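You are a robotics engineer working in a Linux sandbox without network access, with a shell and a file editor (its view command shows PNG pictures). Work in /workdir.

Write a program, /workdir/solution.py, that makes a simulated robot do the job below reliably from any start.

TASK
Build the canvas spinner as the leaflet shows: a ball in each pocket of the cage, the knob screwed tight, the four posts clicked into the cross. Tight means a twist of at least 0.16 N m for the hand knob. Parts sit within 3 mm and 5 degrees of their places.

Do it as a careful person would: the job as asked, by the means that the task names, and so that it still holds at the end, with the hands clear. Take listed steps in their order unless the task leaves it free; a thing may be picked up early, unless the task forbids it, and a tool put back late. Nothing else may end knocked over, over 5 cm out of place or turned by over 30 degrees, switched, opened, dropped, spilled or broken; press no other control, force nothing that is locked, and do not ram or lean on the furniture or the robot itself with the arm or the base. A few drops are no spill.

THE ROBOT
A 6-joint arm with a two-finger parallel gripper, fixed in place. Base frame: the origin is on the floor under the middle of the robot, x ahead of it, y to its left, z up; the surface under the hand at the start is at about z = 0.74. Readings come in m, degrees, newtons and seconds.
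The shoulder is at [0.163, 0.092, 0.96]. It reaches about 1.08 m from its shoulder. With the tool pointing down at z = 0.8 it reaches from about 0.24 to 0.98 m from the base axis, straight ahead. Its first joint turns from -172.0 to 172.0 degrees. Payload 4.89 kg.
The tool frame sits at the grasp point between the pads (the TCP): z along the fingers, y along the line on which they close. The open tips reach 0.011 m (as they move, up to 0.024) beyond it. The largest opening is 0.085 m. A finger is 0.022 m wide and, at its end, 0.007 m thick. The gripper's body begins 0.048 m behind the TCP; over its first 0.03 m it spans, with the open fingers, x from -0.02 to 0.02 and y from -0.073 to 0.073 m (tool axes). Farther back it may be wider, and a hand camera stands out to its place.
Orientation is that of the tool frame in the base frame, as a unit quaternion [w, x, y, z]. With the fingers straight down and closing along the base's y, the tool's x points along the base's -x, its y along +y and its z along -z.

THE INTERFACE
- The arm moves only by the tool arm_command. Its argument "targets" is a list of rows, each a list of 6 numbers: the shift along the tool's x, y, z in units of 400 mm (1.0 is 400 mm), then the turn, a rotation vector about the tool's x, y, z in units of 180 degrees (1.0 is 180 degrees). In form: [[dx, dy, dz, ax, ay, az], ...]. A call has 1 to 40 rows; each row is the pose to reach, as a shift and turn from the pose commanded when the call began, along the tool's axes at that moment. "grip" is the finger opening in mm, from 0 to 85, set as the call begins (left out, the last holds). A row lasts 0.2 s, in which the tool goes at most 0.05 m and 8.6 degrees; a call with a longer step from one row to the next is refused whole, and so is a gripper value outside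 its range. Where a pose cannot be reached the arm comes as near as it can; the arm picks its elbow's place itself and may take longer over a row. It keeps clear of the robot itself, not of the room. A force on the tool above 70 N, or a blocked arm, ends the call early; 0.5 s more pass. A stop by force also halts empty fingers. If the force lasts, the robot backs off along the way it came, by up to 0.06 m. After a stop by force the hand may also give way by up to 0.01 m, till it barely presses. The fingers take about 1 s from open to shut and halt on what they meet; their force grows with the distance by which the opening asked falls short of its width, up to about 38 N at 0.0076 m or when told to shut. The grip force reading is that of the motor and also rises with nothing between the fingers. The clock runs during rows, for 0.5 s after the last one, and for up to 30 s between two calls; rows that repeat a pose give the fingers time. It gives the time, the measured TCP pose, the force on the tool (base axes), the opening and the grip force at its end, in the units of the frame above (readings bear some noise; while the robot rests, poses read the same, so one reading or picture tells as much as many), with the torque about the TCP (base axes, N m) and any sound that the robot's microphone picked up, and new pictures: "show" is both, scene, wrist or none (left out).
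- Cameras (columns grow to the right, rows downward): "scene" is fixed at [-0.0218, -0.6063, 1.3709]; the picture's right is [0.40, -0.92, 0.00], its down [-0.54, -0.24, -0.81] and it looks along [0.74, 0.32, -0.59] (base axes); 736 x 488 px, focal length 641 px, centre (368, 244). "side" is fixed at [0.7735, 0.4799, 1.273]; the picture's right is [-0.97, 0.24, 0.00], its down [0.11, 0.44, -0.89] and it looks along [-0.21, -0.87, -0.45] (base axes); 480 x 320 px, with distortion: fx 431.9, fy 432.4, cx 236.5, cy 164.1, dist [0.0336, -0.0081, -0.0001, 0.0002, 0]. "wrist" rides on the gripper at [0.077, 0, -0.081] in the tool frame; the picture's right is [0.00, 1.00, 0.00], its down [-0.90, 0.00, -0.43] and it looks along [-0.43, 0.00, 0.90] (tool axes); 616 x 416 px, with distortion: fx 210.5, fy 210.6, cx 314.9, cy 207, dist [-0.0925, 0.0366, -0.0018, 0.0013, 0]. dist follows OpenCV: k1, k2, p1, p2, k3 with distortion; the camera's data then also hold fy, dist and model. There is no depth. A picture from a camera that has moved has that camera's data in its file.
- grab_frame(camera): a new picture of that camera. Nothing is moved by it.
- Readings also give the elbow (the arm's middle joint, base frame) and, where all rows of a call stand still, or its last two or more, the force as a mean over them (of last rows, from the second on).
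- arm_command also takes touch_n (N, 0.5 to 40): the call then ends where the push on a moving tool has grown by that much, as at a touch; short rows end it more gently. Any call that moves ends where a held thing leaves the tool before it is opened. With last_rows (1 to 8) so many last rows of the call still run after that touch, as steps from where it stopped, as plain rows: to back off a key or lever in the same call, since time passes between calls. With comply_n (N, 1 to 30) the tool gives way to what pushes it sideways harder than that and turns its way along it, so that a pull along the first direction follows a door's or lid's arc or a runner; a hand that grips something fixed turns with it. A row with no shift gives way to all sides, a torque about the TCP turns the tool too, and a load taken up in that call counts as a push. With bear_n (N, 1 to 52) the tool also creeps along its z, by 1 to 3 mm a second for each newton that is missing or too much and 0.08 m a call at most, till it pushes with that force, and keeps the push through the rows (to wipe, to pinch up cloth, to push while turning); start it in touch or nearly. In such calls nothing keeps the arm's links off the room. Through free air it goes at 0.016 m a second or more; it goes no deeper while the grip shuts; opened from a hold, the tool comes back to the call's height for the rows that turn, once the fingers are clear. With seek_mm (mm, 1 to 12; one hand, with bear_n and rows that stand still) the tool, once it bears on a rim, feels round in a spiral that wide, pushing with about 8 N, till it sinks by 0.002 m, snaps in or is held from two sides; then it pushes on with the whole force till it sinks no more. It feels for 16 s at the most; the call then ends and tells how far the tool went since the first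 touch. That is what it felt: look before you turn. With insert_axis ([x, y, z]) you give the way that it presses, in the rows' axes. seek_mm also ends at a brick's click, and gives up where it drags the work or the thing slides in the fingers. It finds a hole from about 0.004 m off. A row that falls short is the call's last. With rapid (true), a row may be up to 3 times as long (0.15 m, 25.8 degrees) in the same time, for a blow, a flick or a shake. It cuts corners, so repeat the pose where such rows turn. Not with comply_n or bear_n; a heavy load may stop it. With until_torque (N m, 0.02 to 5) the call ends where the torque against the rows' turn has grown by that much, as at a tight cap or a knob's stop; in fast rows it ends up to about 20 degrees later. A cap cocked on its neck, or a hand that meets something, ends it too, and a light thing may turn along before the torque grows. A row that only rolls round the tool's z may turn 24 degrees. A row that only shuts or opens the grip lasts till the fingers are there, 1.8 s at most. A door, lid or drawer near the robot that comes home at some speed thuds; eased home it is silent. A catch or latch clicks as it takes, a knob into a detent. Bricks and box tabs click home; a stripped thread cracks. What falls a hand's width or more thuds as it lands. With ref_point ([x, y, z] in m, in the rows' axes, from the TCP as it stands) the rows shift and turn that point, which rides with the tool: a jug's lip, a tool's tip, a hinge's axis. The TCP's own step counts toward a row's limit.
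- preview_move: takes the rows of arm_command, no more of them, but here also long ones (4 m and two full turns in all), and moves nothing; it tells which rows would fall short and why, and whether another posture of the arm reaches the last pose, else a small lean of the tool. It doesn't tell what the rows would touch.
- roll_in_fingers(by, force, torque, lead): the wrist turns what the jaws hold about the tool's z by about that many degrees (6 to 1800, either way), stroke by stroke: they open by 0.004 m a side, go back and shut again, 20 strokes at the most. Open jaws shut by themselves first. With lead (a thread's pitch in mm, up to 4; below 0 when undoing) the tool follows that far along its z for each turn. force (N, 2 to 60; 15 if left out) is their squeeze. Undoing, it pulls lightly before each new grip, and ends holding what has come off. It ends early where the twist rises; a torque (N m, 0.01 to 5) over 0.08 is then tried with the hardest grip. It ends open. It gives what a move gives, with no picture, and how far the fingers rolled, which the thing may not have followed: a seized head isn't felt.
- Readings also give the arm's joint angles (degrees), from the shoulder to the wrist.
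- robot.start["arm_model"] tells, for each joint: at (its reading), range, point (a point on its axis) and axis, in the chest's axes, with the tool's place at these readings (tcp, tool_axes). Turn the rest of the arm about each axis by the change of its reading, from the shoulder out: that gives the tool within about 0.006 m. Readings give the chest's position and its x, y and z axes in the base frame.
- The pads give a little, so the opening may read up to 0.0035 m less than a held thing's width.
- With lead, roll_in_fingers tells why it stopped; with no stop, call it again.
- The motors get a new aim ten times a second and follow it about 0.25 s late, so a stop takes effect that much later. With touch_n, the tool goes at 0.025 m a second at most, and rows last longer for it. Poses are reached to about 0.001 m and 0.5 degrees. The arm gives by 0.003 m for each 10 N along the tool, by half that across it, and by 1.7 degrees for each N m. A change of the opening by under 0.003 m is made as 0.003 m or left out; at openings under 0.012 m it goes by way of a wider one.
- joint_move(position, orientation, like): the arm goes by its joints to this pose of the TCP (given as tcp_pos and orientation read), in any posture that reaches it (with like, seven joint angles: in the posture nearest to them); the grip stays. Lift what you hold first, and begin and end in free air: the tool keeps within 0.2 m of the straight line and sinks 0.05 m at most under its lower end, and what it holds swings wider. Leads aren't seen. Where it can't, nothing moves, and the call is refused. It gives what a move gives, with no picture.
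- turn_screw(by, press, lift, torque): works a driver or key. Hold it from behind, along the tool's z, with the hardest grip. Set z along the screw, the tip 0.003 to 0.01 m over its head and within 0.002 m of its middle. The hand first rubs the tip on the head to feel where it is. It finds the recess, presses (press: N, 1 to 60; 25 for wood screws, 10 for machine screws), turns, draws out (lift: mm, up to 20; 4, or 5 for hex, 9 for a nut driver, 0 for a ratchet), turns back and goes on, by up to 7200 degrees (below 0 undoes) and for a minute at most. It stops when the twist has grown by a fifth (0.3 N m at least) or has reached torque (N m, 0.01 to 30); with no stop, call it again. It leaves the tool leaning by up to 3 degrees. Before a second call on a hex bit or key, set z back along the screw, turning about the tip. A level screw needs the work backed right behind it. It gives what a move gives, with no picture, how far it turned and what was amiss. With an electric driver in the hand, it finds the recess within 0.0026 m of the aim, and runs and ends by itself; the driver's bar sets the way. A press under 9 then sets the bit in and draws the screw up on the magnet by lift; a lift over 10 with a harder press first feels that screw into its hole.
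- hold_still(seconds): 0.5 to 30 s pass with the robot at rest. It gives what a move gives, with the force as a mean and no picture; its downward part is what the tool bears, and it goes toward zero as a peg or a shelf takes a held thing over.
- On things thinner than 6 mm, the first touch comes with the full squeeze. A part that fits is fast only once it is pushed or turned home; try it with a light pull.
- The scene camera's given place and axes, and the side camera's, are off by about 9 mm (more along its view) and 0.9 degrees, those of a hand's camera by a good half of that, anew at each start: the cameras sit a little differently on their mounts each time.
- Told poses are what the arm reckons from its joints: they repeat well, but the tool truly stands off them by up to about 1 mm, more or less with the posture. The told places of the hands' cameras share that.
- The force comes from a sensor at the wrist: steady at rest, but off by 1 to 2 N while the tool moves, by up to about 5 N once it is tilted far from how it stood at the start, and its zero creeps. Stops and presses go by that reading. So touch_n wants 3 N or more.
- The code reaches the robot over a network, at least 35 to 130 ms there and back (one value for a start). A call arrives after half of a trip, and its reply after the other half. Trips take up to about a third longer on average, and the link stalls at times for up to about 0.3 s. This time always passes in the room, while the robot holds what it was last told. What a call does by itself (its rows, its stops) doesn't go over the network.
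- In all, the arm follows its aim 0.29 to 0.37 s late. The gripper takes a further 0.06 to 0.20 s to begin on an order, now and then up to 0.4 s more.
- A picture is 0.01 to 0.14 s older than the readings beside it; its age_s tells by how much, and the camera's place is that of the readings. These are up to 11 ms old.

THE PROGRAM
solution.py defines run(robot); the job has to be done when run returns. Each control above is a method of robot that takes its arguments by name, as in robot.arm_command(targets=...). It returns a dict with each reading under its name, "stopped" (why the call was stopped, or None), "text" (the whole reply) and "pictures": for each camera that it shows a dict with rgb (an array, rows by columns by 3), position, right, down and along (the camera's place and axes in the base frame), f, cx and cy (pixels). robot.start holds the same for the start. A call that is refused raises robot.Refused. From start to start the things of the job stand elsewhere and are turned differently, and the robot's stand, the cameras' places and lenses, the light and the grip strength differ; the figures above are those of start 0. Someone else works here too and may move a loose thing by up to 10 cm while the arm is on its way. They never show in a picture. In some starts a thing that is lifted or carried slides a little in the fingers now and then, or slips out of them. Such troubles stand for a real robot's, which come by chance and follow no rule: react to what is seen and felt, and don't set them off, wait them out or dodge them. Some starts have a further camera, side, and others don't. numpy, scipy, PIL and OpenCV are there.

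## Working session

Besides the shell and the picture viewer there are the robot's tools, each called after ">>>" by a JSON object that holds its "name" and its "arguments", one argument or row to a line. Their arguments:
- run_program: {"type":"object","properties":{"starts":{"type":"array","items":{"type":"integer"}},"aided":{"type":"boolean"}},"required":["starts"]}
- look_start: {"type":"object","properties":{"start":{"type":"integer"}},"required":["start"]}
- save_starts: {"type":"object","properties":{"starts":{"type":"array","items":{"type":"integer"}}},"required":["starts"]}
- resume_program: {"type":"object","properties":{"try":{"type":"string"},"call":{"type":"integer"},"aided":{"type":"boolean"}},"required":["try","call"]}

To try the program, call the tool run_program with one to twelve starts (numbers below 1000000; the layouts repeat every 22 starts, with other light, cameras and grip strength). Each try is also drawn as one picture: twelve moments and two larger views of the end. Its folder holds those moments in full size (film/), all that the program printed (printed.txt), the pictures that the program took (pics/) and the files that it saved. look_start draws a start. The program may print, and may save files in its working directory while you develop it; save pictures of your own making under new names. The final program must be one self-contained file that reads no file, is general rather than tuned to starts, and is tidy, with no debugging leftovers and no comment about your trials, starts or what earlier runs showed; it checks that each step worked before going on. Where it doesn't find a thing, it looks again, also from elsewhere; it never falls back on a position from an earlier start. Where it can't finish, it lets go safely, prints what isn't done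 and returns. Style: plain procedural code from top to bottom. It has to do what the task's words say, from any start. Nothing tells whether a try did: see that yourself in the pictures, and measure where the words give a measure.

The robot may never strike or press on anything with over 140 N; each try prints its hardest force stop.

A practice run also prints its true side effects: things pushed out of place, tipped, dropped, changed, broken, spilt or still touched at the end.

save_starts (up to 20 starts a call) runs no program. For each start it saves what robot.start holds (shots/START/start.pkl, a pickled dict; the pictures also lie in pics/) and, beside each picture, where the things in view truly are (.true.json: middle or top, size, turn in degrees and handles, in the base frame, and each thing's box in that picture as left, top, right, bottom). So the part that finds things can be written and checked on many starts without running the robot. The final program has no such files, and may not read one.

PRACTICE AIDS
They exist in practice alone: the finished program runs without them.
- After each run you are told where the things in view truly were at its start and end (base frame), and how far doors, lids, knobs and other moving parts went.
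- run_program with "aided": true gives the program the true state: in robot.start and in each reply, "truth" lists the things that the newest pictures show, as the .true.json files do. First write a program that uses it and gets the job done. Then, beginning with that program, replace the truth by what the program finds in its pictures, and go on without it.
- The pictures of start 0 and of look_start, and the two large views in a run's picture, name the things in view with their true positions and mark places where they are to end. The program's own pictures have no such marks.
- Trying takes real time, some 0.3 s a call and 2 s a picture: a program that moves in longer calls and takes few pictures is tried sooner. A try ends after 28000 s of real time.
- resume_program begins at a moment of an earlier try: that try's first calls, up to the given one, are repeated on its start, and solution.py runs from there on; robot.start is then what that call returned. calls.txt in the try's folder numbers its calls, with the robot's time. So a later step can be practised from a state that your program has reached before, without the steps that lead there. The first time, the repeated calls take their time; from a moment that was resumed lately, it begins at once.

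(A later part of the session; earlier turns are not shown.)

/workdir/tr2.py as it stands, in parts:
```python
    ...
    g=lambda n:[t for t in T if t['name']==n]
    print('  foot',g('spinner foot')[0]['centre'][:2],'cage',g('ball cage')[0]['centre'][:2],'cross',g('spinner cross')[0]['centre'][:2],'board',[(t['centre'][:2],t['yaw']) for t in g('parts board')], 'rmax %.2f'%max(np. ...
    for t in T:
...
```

View /workdir/v/m1.png

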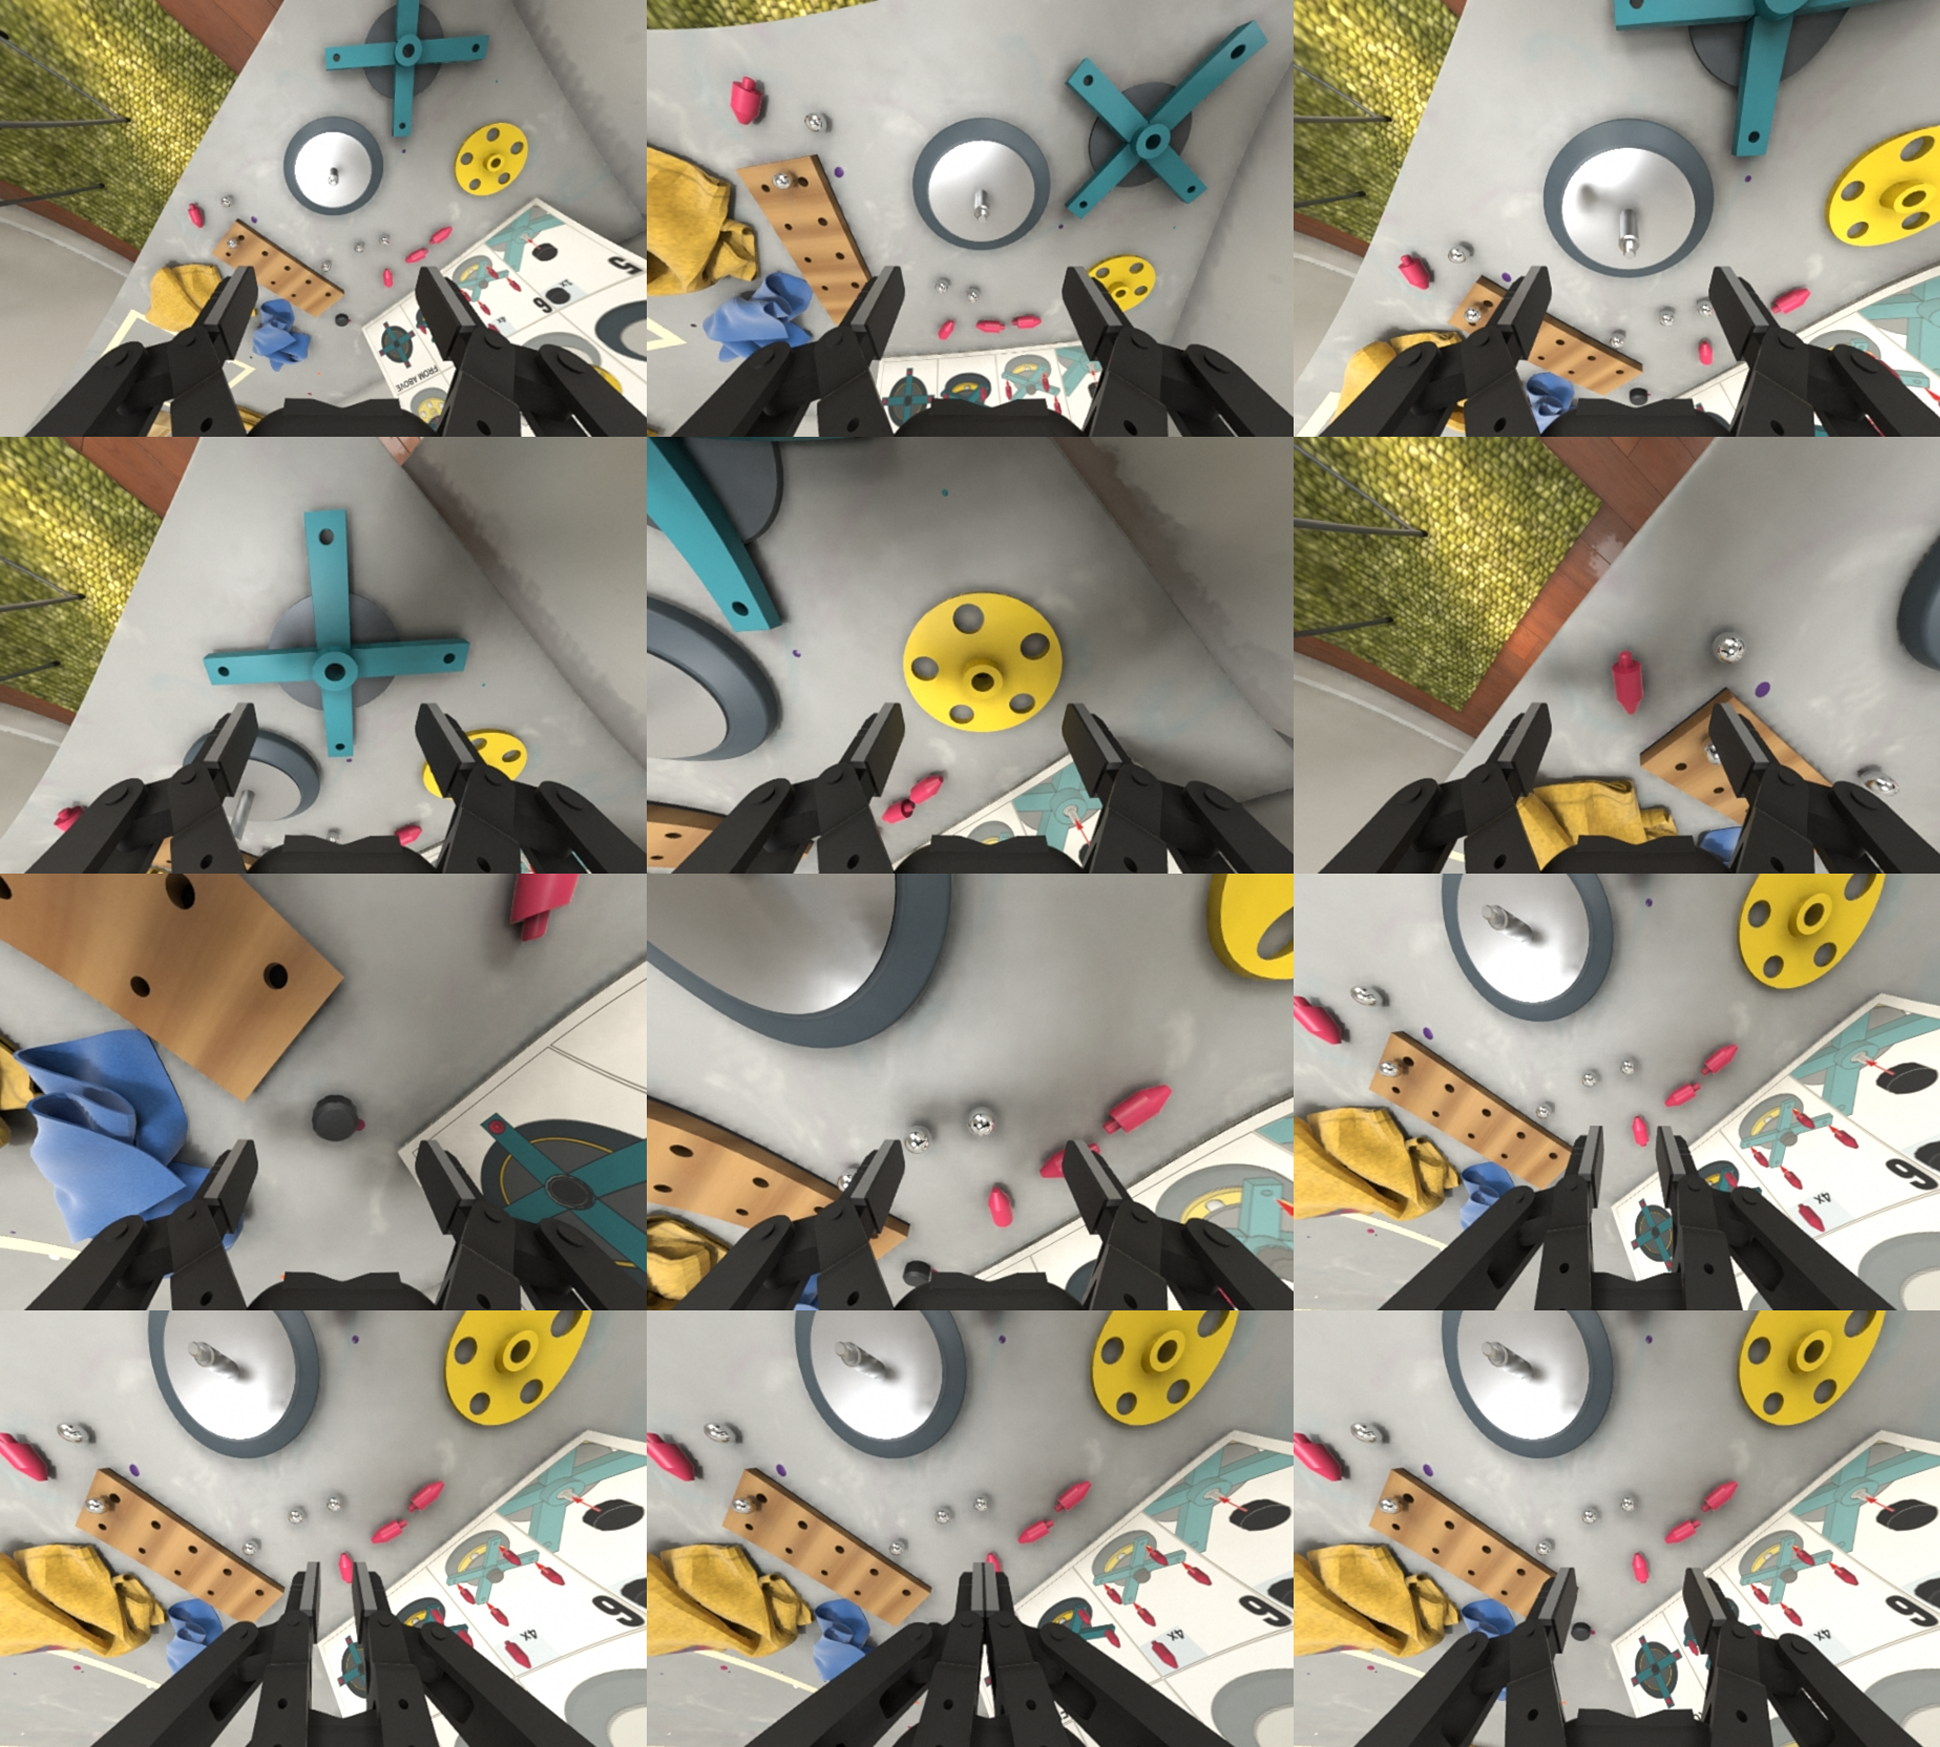

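```bash
cd /workdir; python3 - <<'E'
import glob,cv2,numpy as np
f=sorted(glob.glob('runs/003_start8/pics/*wrist.png'))
def c(i,x,y,w=130):
    im=cv2.imread(f[i]); return cv2.resize(im[y-w//2:y+w//2,x-w//2:x+w//2],(600,600),interpolation=cv2.INTER_CUBIC)
A=np.hstack([c(7,320,205,80),c(12,320,215,170),c(9,318,222,100)])
B=np.hstack([c(15,320,232,80),c(21,320,232,70),c(24,460,235,110)])
cv2.imwrite('v/a.png',np.vstack([A,B]))
E
```

```text
(no output)
```

View /workdir/v/a.png

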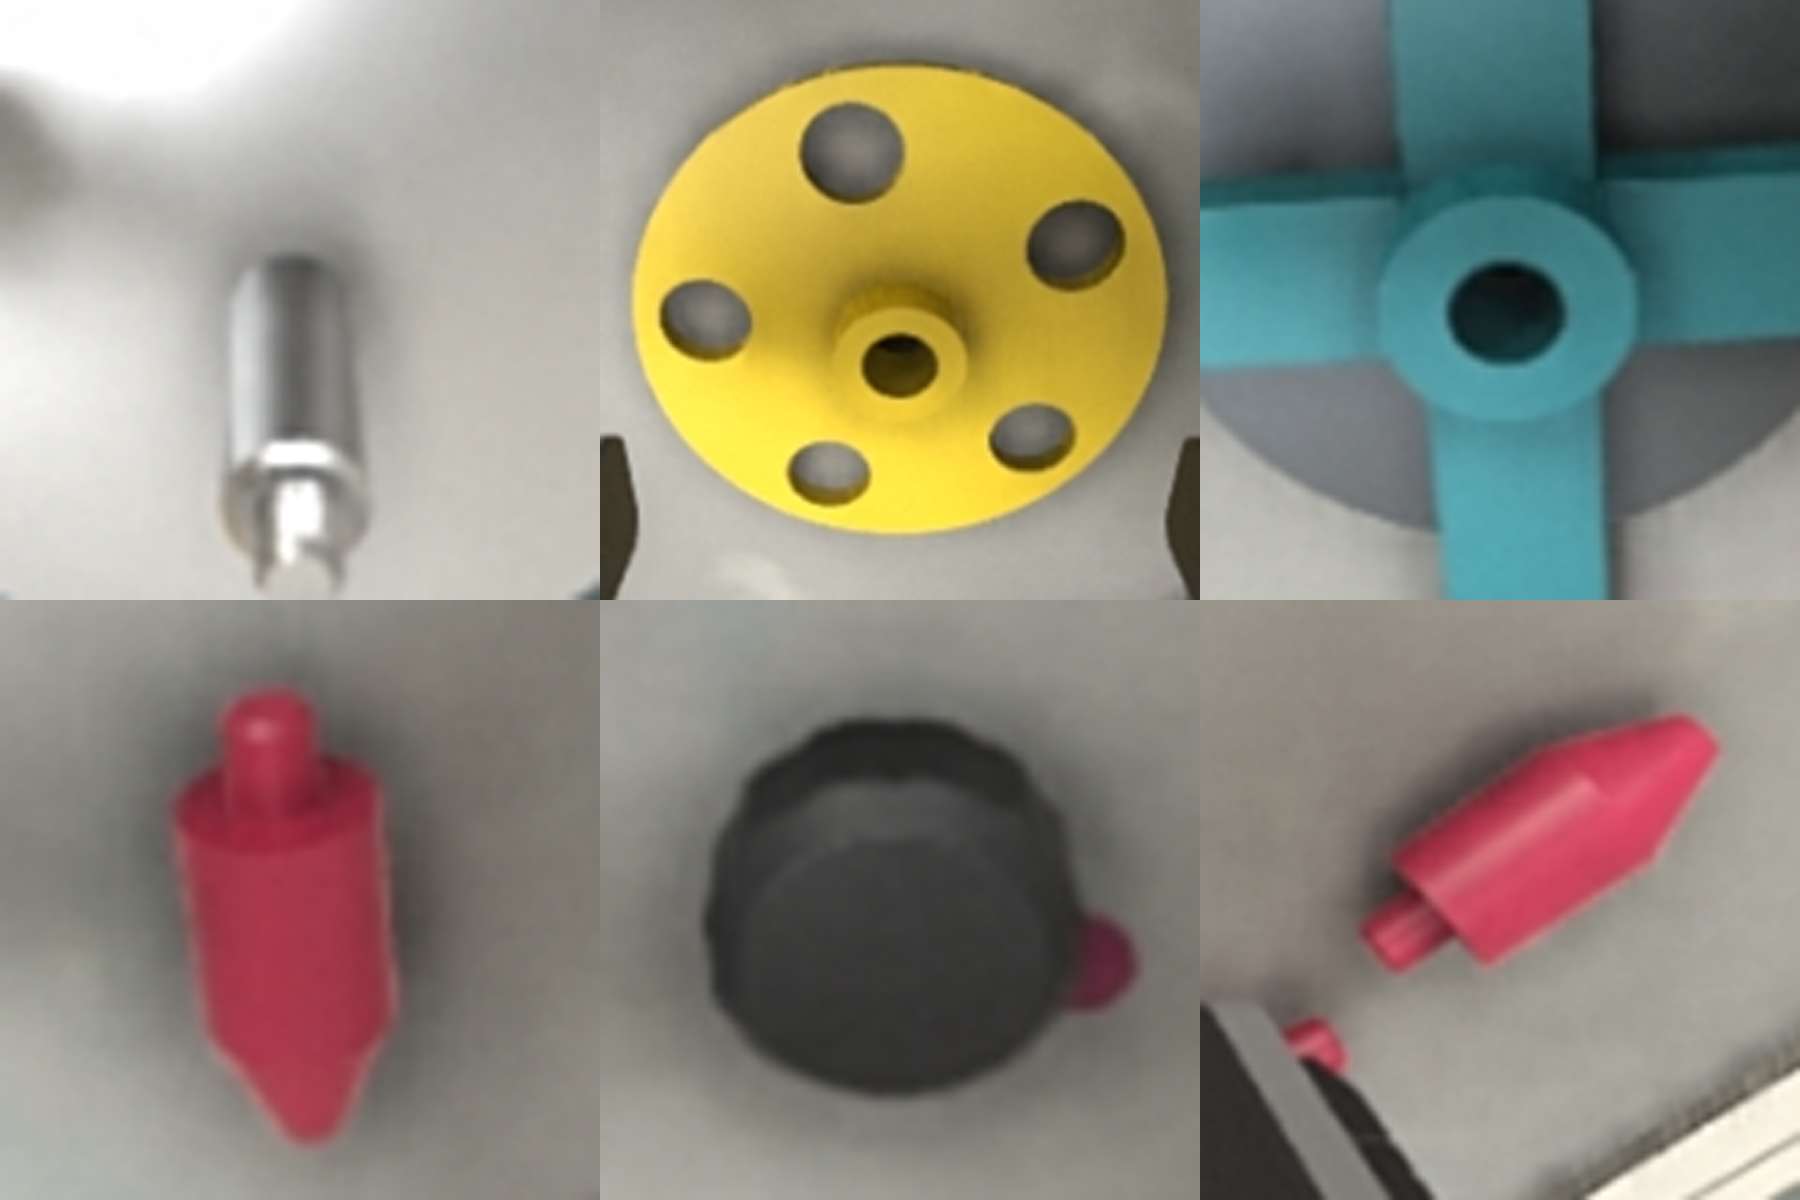

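```bash
cd /workdir; cat > vis.py <<'E'
import numpy as np, cv2, pickle
from scipy.spatial.transform import Rotation as Rot
from scipy.optimize import least_squares
np.set_printoptions(precision=4,suppress=True,linewidth=200)
def pose(r):
    q=r['orientation']
    return np.array(r['tcp_pos'],float), Rot.from_quat([q[1],q[2],q[3],q[0]]).as_matrix()
def camera(pic,fix=np.zeros(6)):
    u,_,vt=np.linalg.svd(np.array([pic['right'],pic['down'],pic['along']],float)); R=u@vt
    return dict(C=np.array(pic['position'])+R.T@fix[:3],R=Rot.from_rotvec(fix[3:6]).as_matrix()@R,f=np.array([pic['f'],pic.get('fy',pic['f'])]),c=np.array([pic['cx'],pic['cy']]),k=np.array(pic.get('dist',np.zeros(5)),float))
def project(cam,P):
    q=(np.asarray(P)-cam['C'])@cam['R'].T
    z=np.maximum(q[...,2],1e-3); x=q[...,0]/z; y=q[...,1]/z
    k1,k2,p1,p2,k3=cam['k']; r2=x*x+y*y; g=1+r2*(k1+r2*(k2+r2*k3))
    return np.stack([x*g+2*p1*x*y+p2*(r2+2*x*x),y*g+p1*(r2+2*y*y)+2*p2*x*y],-1)*cam['f']+cam['c']
def sample(img,uv):
    uv=np.asarray(uv,np.float32)
    return cv2.remap(img,uv[...,0],uv[...,1],cv2.INTER_CUBIC,borderMode=cv2.BORDER_REPLICATE)
def ring(r,n,c=(0,0),sign=1):
    a=np.arange(n)*2*np.pi/n; d=np.stack([np.cos(a),np.sin(a),0*a],1)
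    return d*r+[c[0],c[1],0], d*sign
def rz(a): return Rot.from_rotvec([0,0,a]).as_matrix()
E
python3 - <<'E'
from vis import *
L=pickle.load(open('runs/003_start8/log.pkl','rb'))
for r in L[:12]:
    if 'wrist' in r['pictures']:
        p,R=pose(r); c=camera(r['pictures']['wrist'])
        print(R.T@(c['C']-p), np.degrees(Rot.from_matrix(c['R']@R).as_rotvec()), r['wrist_force'], r.get('mean force'), r['moment'])
import glob
pic=[r for r in L if 'wrist' in r['pictures']][11]['pictures']['wrist']
im=pic['rgb']
print(im[200,235:252]); print(im[142:156,320])
E
```

```text
[ 0.0769 -0.0001 -0.0806] [ 20.2557  19.9452 -88.2976] [0.3, -0.4, -1.0] [0.47, 0.37, -0.74] [0.05, 0.03, 0.01]
[ 0.0767  0.0002 -0.0807] [ 19.9367  19.8046 -88.3736] [1.1, 0.4, -0.8] [1.1, 0.42, -0.69] [-0.06, 0.16, 0.02]
[ 0.0768  0.0001 -0.0807] [ 20.0888  19.8992 -88.4218] [1.5, -0.1, -0.5] [1.31, 0.19, -0.3] [0.02, 0.21, 0.0]
[ 0.0769 -0.0003 -0.0808] [ 20.1222  20.0302 -88.3349] [0.4, 0.8, -0.3] [0.67, 0.56, -0.27] [-0.11, 0.05, 0.0]
[ 0.077  -0.0004 -0.0806] [ 20.0156  20.1701 -88.2224] [0.5, 0.7, -0.5] [0.73, 0.56, -0.41] [-0.11, 0.05, -0.01]
[ 0.0767  0.     -0.0804] [ 20.2056  19.9607 -88.3284] [1.0, 0.0, -0.7] [1.03, 0.01, -0.69] [0.0, 0.13, 0.0]
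[ 0.077   0.0003 -0.0803] [ 20.213   19.977  -88.4008] [0.3, 0.1, -0.7] [0.64, 0.26, -0.86] [-0.01, 0.03, 0.0]
[ 0.0769 -0.0001 -0.0805] [ 20.1498  19.9157 -88.3843] [1.2, 0.3, -0.7] [0.48, 0.17, -0.68] [-0.02, 0.17, 0.0]
[ 0.0766  0.     -0.0806] [ 20.1449  19.8943 -88.3832] [0.8, 0.6, -0.1] [1.07, 0.98, -0.72] [-0.08, 0.1, 0.02]
[ 0.0766 -0.0005 -0.0807] [ 20.1752  19.9844 -88.3541] [1.0, 1.1, 0.0] [0.9, 0.66, -0.15] [-0.15, 0.14, 0.02]
[[188 186 177]
 [186 185 175]
 [186 184 175]
 [186 183 175]
 [182 179 171]
 [178 176 167]
 [173 172 164]
 [170 167 159]
 [169 166 157]
 [166 161 145]
 [178 165 126]
 [223 202 124]
 [248 221 108]
 [252 221  89]
 [254 221  83]
 [254 220  82]
 [254 219  81]]
[[130 128 121]
 [124 122 114]
 [117 115 108]
 [115 114 104]
 [111 106  89]
 [107  96  60]
 [136 117  53]
 [200 174  79]
 [225 195  79]
 [228 196  72]
 [227 196  69]
 [227 195  67]
 [227 195  67]
 [227 195  66]]
```

```bash
cd /workdir; cat > ba1.py <<'E'
from vis import *
import sys
L=pickle.load(open('runs/003_start8/log.pkl','rb'))
pics=[r['pictures']['wrist'] for r in L if 'wrist' in r['pictures']][:26]
def cage(s):
    Ro,rp,Rp,t=s
    P,N=ring(Ro,60); Ps=[P];Ns=[N]
    for k in range(5):
        a=k*2*np.pi/5; P,N=ring(rp,20,(Rp*np.cos(a),Rp*np.sin(a)),-1); Ps.append(P);Ns.append(N)
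    P=np.vstack(Ps);N=np.vstack(Ns); return P,N,np.zeros(len(P)),np.full(len(P),t)
def cross(s):
    l,w,rh,Rh,z0,z1=s
    Ps=[];Ns=[]
    for k in range(4):
        x=np.linspace(0.028,0.097,14); P=[];N=[]
        for sg in(1,-1): P.append(np.stack([x,0*x+sg*w,0*x],1)); N.append(np.tile([0,sg,0.],(len(x),1)))
        y=np.linspace(-0.008,0.008,5); P.append(np.stack([0*y+l,y,0*y],1)); N.append(np.tile([1,0,0.],(5,1)))
        a,b=ring(rh,12,(Rh,0),-1); P.append(a);N.append(b)
        Ps.append(np.vstack(P)@rz(k*np.pi/2).T);Ns.append(np.vstack(N)@rz(k*np.pi/2).T)
    P=np.vstack(Ps);N=np.vstack(Ns); lo=np.full(len(P),z0); lo[np.tile(np.arange(45)>=33,4)]=z1
    return P,N,lo,np.full(len(P),z1)
def ch(im,kind):
    im=im.astype(np.float32)
    if kind=='y': return (im[...,0]+im[...,1])/2-im[...,2]
    return (im[...,2]+im[...,1])/2-im[...,0]
x=np.r_[np.zeros(6), 0.291,0.576,0.74,0, 0.055,0.01,0.04,0.004, 0.29,0.372,np.pi/4, 0.1,0.011,0.0043,0.088,0.004,0.016]
def world(x,o):
    if o==0: P,N,lo,hi=cage(x[10:14]); R=rz(x[9]); c=x[6:9]
    else: P,N,lo,hi=cross(x[17:23]); R=rz(x[16]); c=np.r_[x[14:16],x[8]]
    return P@R.T+c,N@R.T,lo,hi
Z=np.array([0,0,1.])
for it,rng in enumerate([14,10,7,5,4,3,3,3]):
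    obs=[]
    for i,pic in enumerate(pics):
        cam=camera(pic,x[:6])
        for o in(0,1):
            P,N,lo,hi=world(x,o)
            face=((cam['C']-P)*N).sum(1)>0
            Q=P+Z*np.where(face,lo,hi)[:,None]
            uv=project(cam,Q); T=project(cam,Q+np.cross(Z,N)*1e-4)-uv; n=np.stack([T[:,1],-T[:,0]],1); n/=np.linalg.norm(n,axis=1)[:,None]+1e-12
            n*=np.sign(((project(cam,Q+N*1e-4)-uv)*n).sum(1))[:,None]
            ok=(uv[:,0]>30)&(uv[:,0]<586)&(uv[:,1]>8)&(uv[:,1]<255)&(((Q-cam['C'])@cam['R'][2])>0.03)
            if ok.mean()<0.5: continue
            s=np.arange(-rng-1,rng+1.01,0.5)
            pr=sample(ch(pic['rgb'],'yt'[o]),uv[:,None]+n[:,None]*s[None,:,None])
            g=pr[:,:-4]-pr[:,4:]; k=np.clip(g.argmax(1),1,g.shape[1]-2); ar=np.arange(len(k))
            a,b,c=g[ar,k-1],g[ar,k],g[ar,k+1]; d=s[k+2]+0.5*np.clip(0.5*(a-c)/np.minimum(a-2*b+c,-1e-6),-1,1)
            ok&=b>10
            obs.append((i,o,ok,face,n,uv+n*d[:,None]))
    free=np.arange(len(x)) if it>1 else np.r_[0:8,9,14,15,16]
    def res(v,split=False):
        y=x.copy(); y[free]=v; W=[world(y,0),world(y,1)]; out=[]
        for i,o,ok,face,n,tg in obs:
            P,N,lo,hi=W[o]
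            out.append(((project(camera(pics[i],y[:6]),P+Z*np.where(face,lo,hi)[:,None])-tg)*n).sum(1)[ok])
        if split: return out
        return np.concatenate(out+[[(y[8]-0.74)*1e4]])
    r=least_squares(res,x[free],loss='cauchy',f_scale=max(0.3,rng/8),x_scale=0.001); x[free]=r.x
    print(rng,np.median(abs(r.fun)),x*1000)
for ob,e in zip(obs,res(x[free],True)): print(ob[0],ob[1],len(e),'%.2f %.2f'%(np.median(abs(e)),np.median(e)),end=' | ')
np.save('ba1.npy',x)
E
python3 ba1.py
```

```text
14 1.0469465986772661 [ -1.786   -1.9785   1.0283   0.7085   6.0189   5.4756 290.2674 577.0121 740.     238.0952  55.      10.      40.       4.     289.9354 372.4198 785.654  100.      11.       4.3     88.       4.
  16.    ]
10 0.7465030974434552 [ -1.4155  -2.3095   1.436    2.4815   8.2642   4.537  290.4637 577.692  740.     315.2345  55.      10.      40.       4.     290.1746 372.5854 784.3911 100.      11.       4.3     88.       4.
  16.    ]
7 0.23940556311797778 [ -2.527    4.2577 -12.9192   1.9773   3.7415   2.9401 290.5937 576.4291 760.6653 312.7654  55.1465   9.4535  39.9933   0.9054 289.9587 372.4993 785.4626  99.6538  11.7851   3.7256  85.9476   1.1007
   8.7225]
5 0.20678068585129022 [ -2.4765   4.3456 -13.2392   1.9217   3.8195   3.0571 290.527  576.3854 761.5077 312.5745  55.1726   9.501   39.9915   0.4031 289.9568 372.5486 785.4398  99.6997  11.8212   4.067   85.9451   0.081
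   8.1453]
4 0.19861618080913807 [ -2.4685   4.6029 -13.7655   1.9067   3.8511   3.0607 290.5229 576.3991 762.0761 312.5787  55.1647   9.5126  39.9959   0.4215 289.9794 372.5744 785.5429  99.7272  11.832    4.0727  85.9674  -0.4048
   8.1463]
3 0.19453187793198012 [ -2.4535   4.7224 -13.9646   1.7768   3.9259   3.1184 290.52   576.3988 762.4906 312.6709  55.1736   9.483   40.0057   0.1796 289.9893 372.5929 785.5739  99.7496  11.8452   4.0792  85.976   -0.9035
   7.9502]
3 0.18785367367076217 [ -2.4558   5.1024 -14.7233   1.7358   3.9157   3.1035 290.5247 576.4    763.4159 312.7268  55.175    9.4766  40.0051   0.0979 289.9971 372.5932 785.6056  99.7411  11.8424   4.0826  85.9776  -0.9963
   7.8796]
3 0.18567132162118974 [ -2.4563   5.2436 -15.0078   1.7152   3.9263   3.1124 290.5261 576.3966 763.7462 312.7314  55.1756   9.4753  40.0072   0.0813 289.9985 372.5905 785.5821  99.7441  11.8465   4.0786  85.9757  -1.0089
   7.8584]
0 0 160 0.22 -0.18 | 0 1 142 0.15 0.04 | 1 1 142 0.12 0.03 | 3 1 177 0.18 0.02 | 4 1 142 0.28 0.02 | 5 0 160 0.19 -0.07 | 5 1 105 0.29 0.17 | 6 0 87 0.27 -0.12 | 7 1 179 0.17 0.00 | 8 1 139 0.19 -0.11 | 9 1 114 0.28 -0.05 | 10 0 160 0.15 -0.02 | 10 1 129 0.26 0.17 | 11 0 113 0.13 0.06 | 12 0 120 0.15 0.03 | 22 0 106 0.19 -0.02 | 25 0 109 0.14 -0.03 | 
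```

```bash
cd /workdir; cat > solution.py <<'E'
import sys; sys.path.insert(0,'/workdir')
from vis import *
def down(yaw):
    c,s=np.cos(yaw),np.sin(yaw)
    return np.array([[c,s,0],[s,-c,0],[0,0,-1.]])
def run(robot):
    S={'r':robot.start,'cmd':pose(robot.start)}
    log=[]
    def go(p,R,tag='',settle=2,step=0.045,**kw):
        p0,R0=S['cmd']; p=np.array(p,float)
        d=R0.T@(p-p0); w=Rot.from_matrix(R0.T@R).as_rotvec()
        n=int(max(1,np.ceil(np.linalg.norm(d)/step),np.ceil(np.degrees(np.linalg.norm(w))/8)))
        rows=[list(np.r_[d*k/n/0.4,w*k/n/np.pi]) for k in range(1,n+1)]
        rows+= [rows[-1]]*settle
        r=robot.arm_command(targets=rows,**kw); S['r']=r; S['cmd']=(p,R)
        p1,R1=pose(r)
        s=''
        if 'wrist' in r['pictures']:
            c=camera(r['pictures']['wrist']); s='cam %s %s'%(np.round(R.T@(c['C']-p)*1000,1),np.round(np.degrees(Rot.from_matrix(c['R']@R).as_rotvec()),2))
        print(tag,n,'err',np.round((p1-p)*1000,2),np.round(np.degrees(Rot.from_matrix(R1@R.T).as_rotvec()),2),r['stopped'],r['t'],r['wrist_force'],r.get('mean force'),s)
        r['cmd']=(p,R); r['tag']=tag; log.append(r)
        return r
    T=robot.start['truth']
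    g=lambda n:[np.array(t['centre']) for t in T if t['name']==n]
    foot=g('spinner foot')[0]; cage=g('ball cage')[0]; cross=g('spinner cross')[0]; post=g('canvas post'); knob=g('hand knob')[0]
    base=np.arctan2(foot[1],foot[0])+np.pi
    p=np.array([foot[0],foot[1],0.9])
    go(p+[0,0,0.1],down(base),show='wrist')
    go(p,down(base),show='wrist')
    for k in range(1,5): go(p+[0.0003*k,0,0],down(base),'small',settle=0,show='wrist')
    go(p+[0.0012,0,0],down(base),'rest',show='wrist')
    go(p,down(base),'back',show='wrist')
    def look(c,az,el,dist,tag):
        # camera looks at c from azimuth az, elevation el
        v=np.array([np.cos(az)*np.cos(el),np.sin(az)*np.cos(el),np.sin(el)])
        R=down(az)@Rot.from_rotvec([0,(np.pi/2-el-np.radians(25.4))*-1,0]).as_matrix()
        go(c+v*dist-R@[0.077,0,-0.081],R,tag,show='wrist')
    mid=(cage+cross)/2
    for c,tag in((mid,'mid'),(cross,'cross'),(cage,'cage')):
      for daz,el,dist in((-1.2,90,0.2),(0,90,0.2),(0,60,0.2),(1.2,60,0.2),(1.2,100,0.2),(2.4,90,0.2),(2.4,55,0.2),(0.6,70,0.17)):
        look(c,base+daz,np.radians(el),dist+(0.05 if tag=='mid' else 0),tag)
    go(p,down(base))
    for daz,el,dist in((0,70,0.2),(1,70,0.2),(0,30,0.19),(0.5,20,0.17)):
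        look(np.r_[foot[:2],0.79],base+daz,np.radians(el),dist,'foot')
    go(p,down(base),grip=0)
    for xy,z,tag in((foot[:2]+[0.035,0],0.81,'platform'),(foot[:2],0.86,'stud'),(foot[:2]+[0.06,-0.11],0.785,'table'),(cross[:2],0.81,'crosshub'),(cross[:2]+[0.025,0.025],0.80,'crossarm'),(cage[:2]+[-0.03,0.02],0.79,'cageplate'),(np.array([0.678,0.43]),0.80,'board')):
        q=np.r_[xy,z]
        go(np.r_[xy,0.88],down(base)); go(q,down(base))
        r=go(q-[0,0,0.035],down(base),tag,step=0.0015,settle=0,touch_n=3)
        print('   ',r['tcp_pos'],r['text'][:150].replace('\n',' / '))
        r=robot.hold_still(seconds=1); print('   ',r['tcp_pos'],r['mean force'])
        S['cmd']=(np.r_[xy,r['tcp_pos'][2]],down(base))
        r=go(np.r_[xy,0.88],down(base),'up')
        S['cmd']=(np.r_[xy,r['tcp_pos'][2]],down(base))
    pickle.dump(log,open('log.pkl','wb'))
E
```

```text
(no output)
```

>>> {"name": "run_program", "arguments": {
  "starts": [8],
  "aided": true
}}

```text
start 8: the program ran to its end; ended at 168 s after 73 calls; force stops 0; side effects: none; picture: runs/004_start8/film.png
truly, at the start (base frame, m): spinner foot middle [0.461, 0.403, 0.778], turned 5.0 degrees; ball cage middle [0.291, 0.576, 0.748], turned 0.0 degrees; spinner cross middle [0.29, 0.372, 0.752], turned 45.0 degrees; steel ball middle [0.495, 0.551, 0.749], turned -110.0 degrees; steel ball middle [0.535, 0.529, 0.749], turned -177.0 degrees; steel ball middle [0.605, 0.512, 0.749], turned 95.0 degrees; steel ball middle [0.614, 0.305, 0.749], turned -70.0 degrees; steel ball middle [0.667, 0.353, 0.762], turned 103.0 degrees; hand knob middle [0.698, 0.636, 0.747], turned -26.0 degrees; canvas post middle [0.673, 0.277, 0.749], turned 47.0 degrees; canvas post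 middle [0.549, 0.621, 0.749], turned 144.0 degrees; canvas post middle [0.423, 0.62, 0.749], turned 176.0 degrees; canvas post middle [0.479, 0.622, 0.749], turned -14.0 degrees; parts board middle [0.678, 0.459, 0.746], turned 0.0 degrees
truly, at the end (base frame, m): spinner foot middle [0.461, 0.403, 0.778], turned 5.0 degrees; ball cage middle [0.291, 0.576, 0.748], turned 0.0 degrees; spinner cross middle [0.29, 0.372, 0.752], turned 45.0 degrees; steel ball middle [0.495, 0.551, 0.749], turned -110.0 degrees; steel ball middle [0.535, 0.529, 0.749], turned -177.0 degrees; steel ball middle [0.605, 0.512, 0.749], turned 95.0 degrees; steel ball middle [0.614, 0.305, 0.749], turned -70.0 degrees; steel ball middle [0.667, 0.353, 0.762], turned 103.0 degrees; hand knob middle [0.698, 0.636, 0.747], turned -26.0 degrees; canvas post middle [0.673, 0.277, 0.749], turned 47.0 degrees; canvas post middle [0.549, 0.621, 0.749], turned 144.0 degrees; canvas post middle [0.423, 0.62, 0.749], turned 176.0 degrees; canvas post middle [0.479, 0.622, 0.749], turned -14.0 degrees; parts board middle [0.678, 0.459, 0.746], turned 0.0 degrees; yellow t-shirt middle [0.862, 0.367, 0.762], its own corners (two of the hem, then the upper outer ends) [[0.811, 0.344, 0.743], [0.866, 0.373, 0.742], [0.894, 0.305, 0.741], [0.818, 0.482, 0.741]], the middle of its top edge [0.907, 0.402, 0.742], 22% lying open; blue cloth middle [0.839, 0.567, 0.757], its own corners [[0.829, 0.593, 0.741], [0.937, 0.634, 0.763], [0.796, 0.587, 0.767], [0.73, 0.513, 0.742]], 31% lying open
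truly, parts that move: top sink unit drawer slides from 0 (shut) to 475 (open) mm: 0 at the start, 0 to 0 on the way, 0 at the end
ation: [0.0, -0.35, 0.937, 0.0] / wrist_force: [0.3, 1.0, 0.1] / moment: [-0.14, 0.02, 0.02] / opening: 0.0
    [0.2903, 0.3719, 0.7877] [0.49, 0.94, -0.14]
up 3 err [-0.5 -0.5  0.4] [ 0.04 -0.11 -0.19] None 134.5 [0.5, 0.8, -0.2] [-0.09, 0.44, 0.08] 
 1 err [-0.4 -0.2 -0.6] [ 0.    0.   -0.19] None 135.8 [0.6, -0.1, 0.1] [0.8, 0.7, -0.16] 
 2 err [ 0.2 -0.8 -0.7] [ 0.    0.   -0.19] None 137.3 [0.0, 0.8, -0.4] [0.73, 1.17, -0.81] 
crossarm 24 err [-0.2 -0.1 12.9] [ 0.    0.   -0.19] stopped in row 17: the force on the tool changed by as much as was asked; the commanded pose now lies on the row's line, as far along as the tool got 141.4 [-0.2, 0.4, -1.0] None 
    [0.3148, 0.3969, 0.7779] t: 141.4 / tcp_pos: [0.3148, 0.3969, 0.7779] / orientation: [0.0, -0.35, 0.937, 0.0] / wrist_force: [-0.2, 0.4, -1.0] / moment: [-0.04, -0.03, 0.0] / opening: 0
    [0.3149, 0.397, 0.7778] [0.09, 0.26, -0.51]
up 3 err [-0.3 -0.5  0. ] [ 0.    0.   -0.19] None 144.7 [0.6, 0.2, -0.8] [0.28, 0.11, -0.46] 
 5 err [-0.7 -0.4  0.2] [ 0.    0.   -0.19] None 146.8 [0.7, 0.9, -1.1] [0.49, 1.34, -0.85] 
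 2 err [-0.3 -0.3  0. ] [ 0.04 -0.11 -0.19] None 148.3 [0.2, 1.1, 0.2] [0.48, 1.31, -0.71] 
cageplate 24 err [-0.2 -0.2 14.8] [ 0.    0.   -0.19] stopped in row 17: the force on the tool changed by as much as was asked; the commanded pose now lies on the row's line, as far along as the tool got 152.2 [0.2, 0.5, -0.1] None 
    [0.2608, 0.5958, 0.7698] t: 152.2 / tcp_pos: [0.2608, 0.5958, 0.7698] / orientation: [0.0, -0.35, 0.937, 0.0] / wrist_force: [0.2, 0.5, -0.1] / moment: [-0.05, 0.02, 0.02] / opening: 0.
    [0.2608, 0.5958, 0.7698] [0.06, 0.45, -0.1]
up 3 err [-0.2 -0.2 -0.4] [ 0.    0.   -0.19] None 155.5 [1.4, 0.2, -1.1] [0.85, 0.25, -0.51] 
 10 err [ 0.2 -1.   0.3] [ 0.    0.   -0.19] None 158.7 [0.0, 0.8, -0.3] [0.73, 0.67, -0.23] 
 2 err [ 0.1 -0.6  0.4] [ 0.    0.   -0.19] None 160.2 [0.6, 0.2, -0.1] [0.92, 0.34, -0.5] 
board 24 err [-0.2 -0.4 11.7] [ 0.    0.   -0.19] stopped in row 19: the force on the tool changed by as much as was asked; the commanded pose now lies on the row's line, as far along as the tool got 164.5 [0.5, 0.5, 0.7] None 
    [0.6778, 0.4296, 0.7767] t: 164.5 / tcp_pos: [0.6778, 0.4296, 0.7767] / orientation: [0.0, -0.35, 0.937, 0.0] / wrist_force: [0.5, 0.5, 0.7] / moment: [-0.05, 0.06, 0.01] / opening: 0.0
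    [0.6778, 0.4296, 0.7767] [0.16, 0.32, 0.22]
up 3 err [-0.4 -0.5  0. ] [ 0.    0.   -0.19] None 167.8 [0.4, 0.6, -0.5] [0.17, 0.47, -0.41]
```

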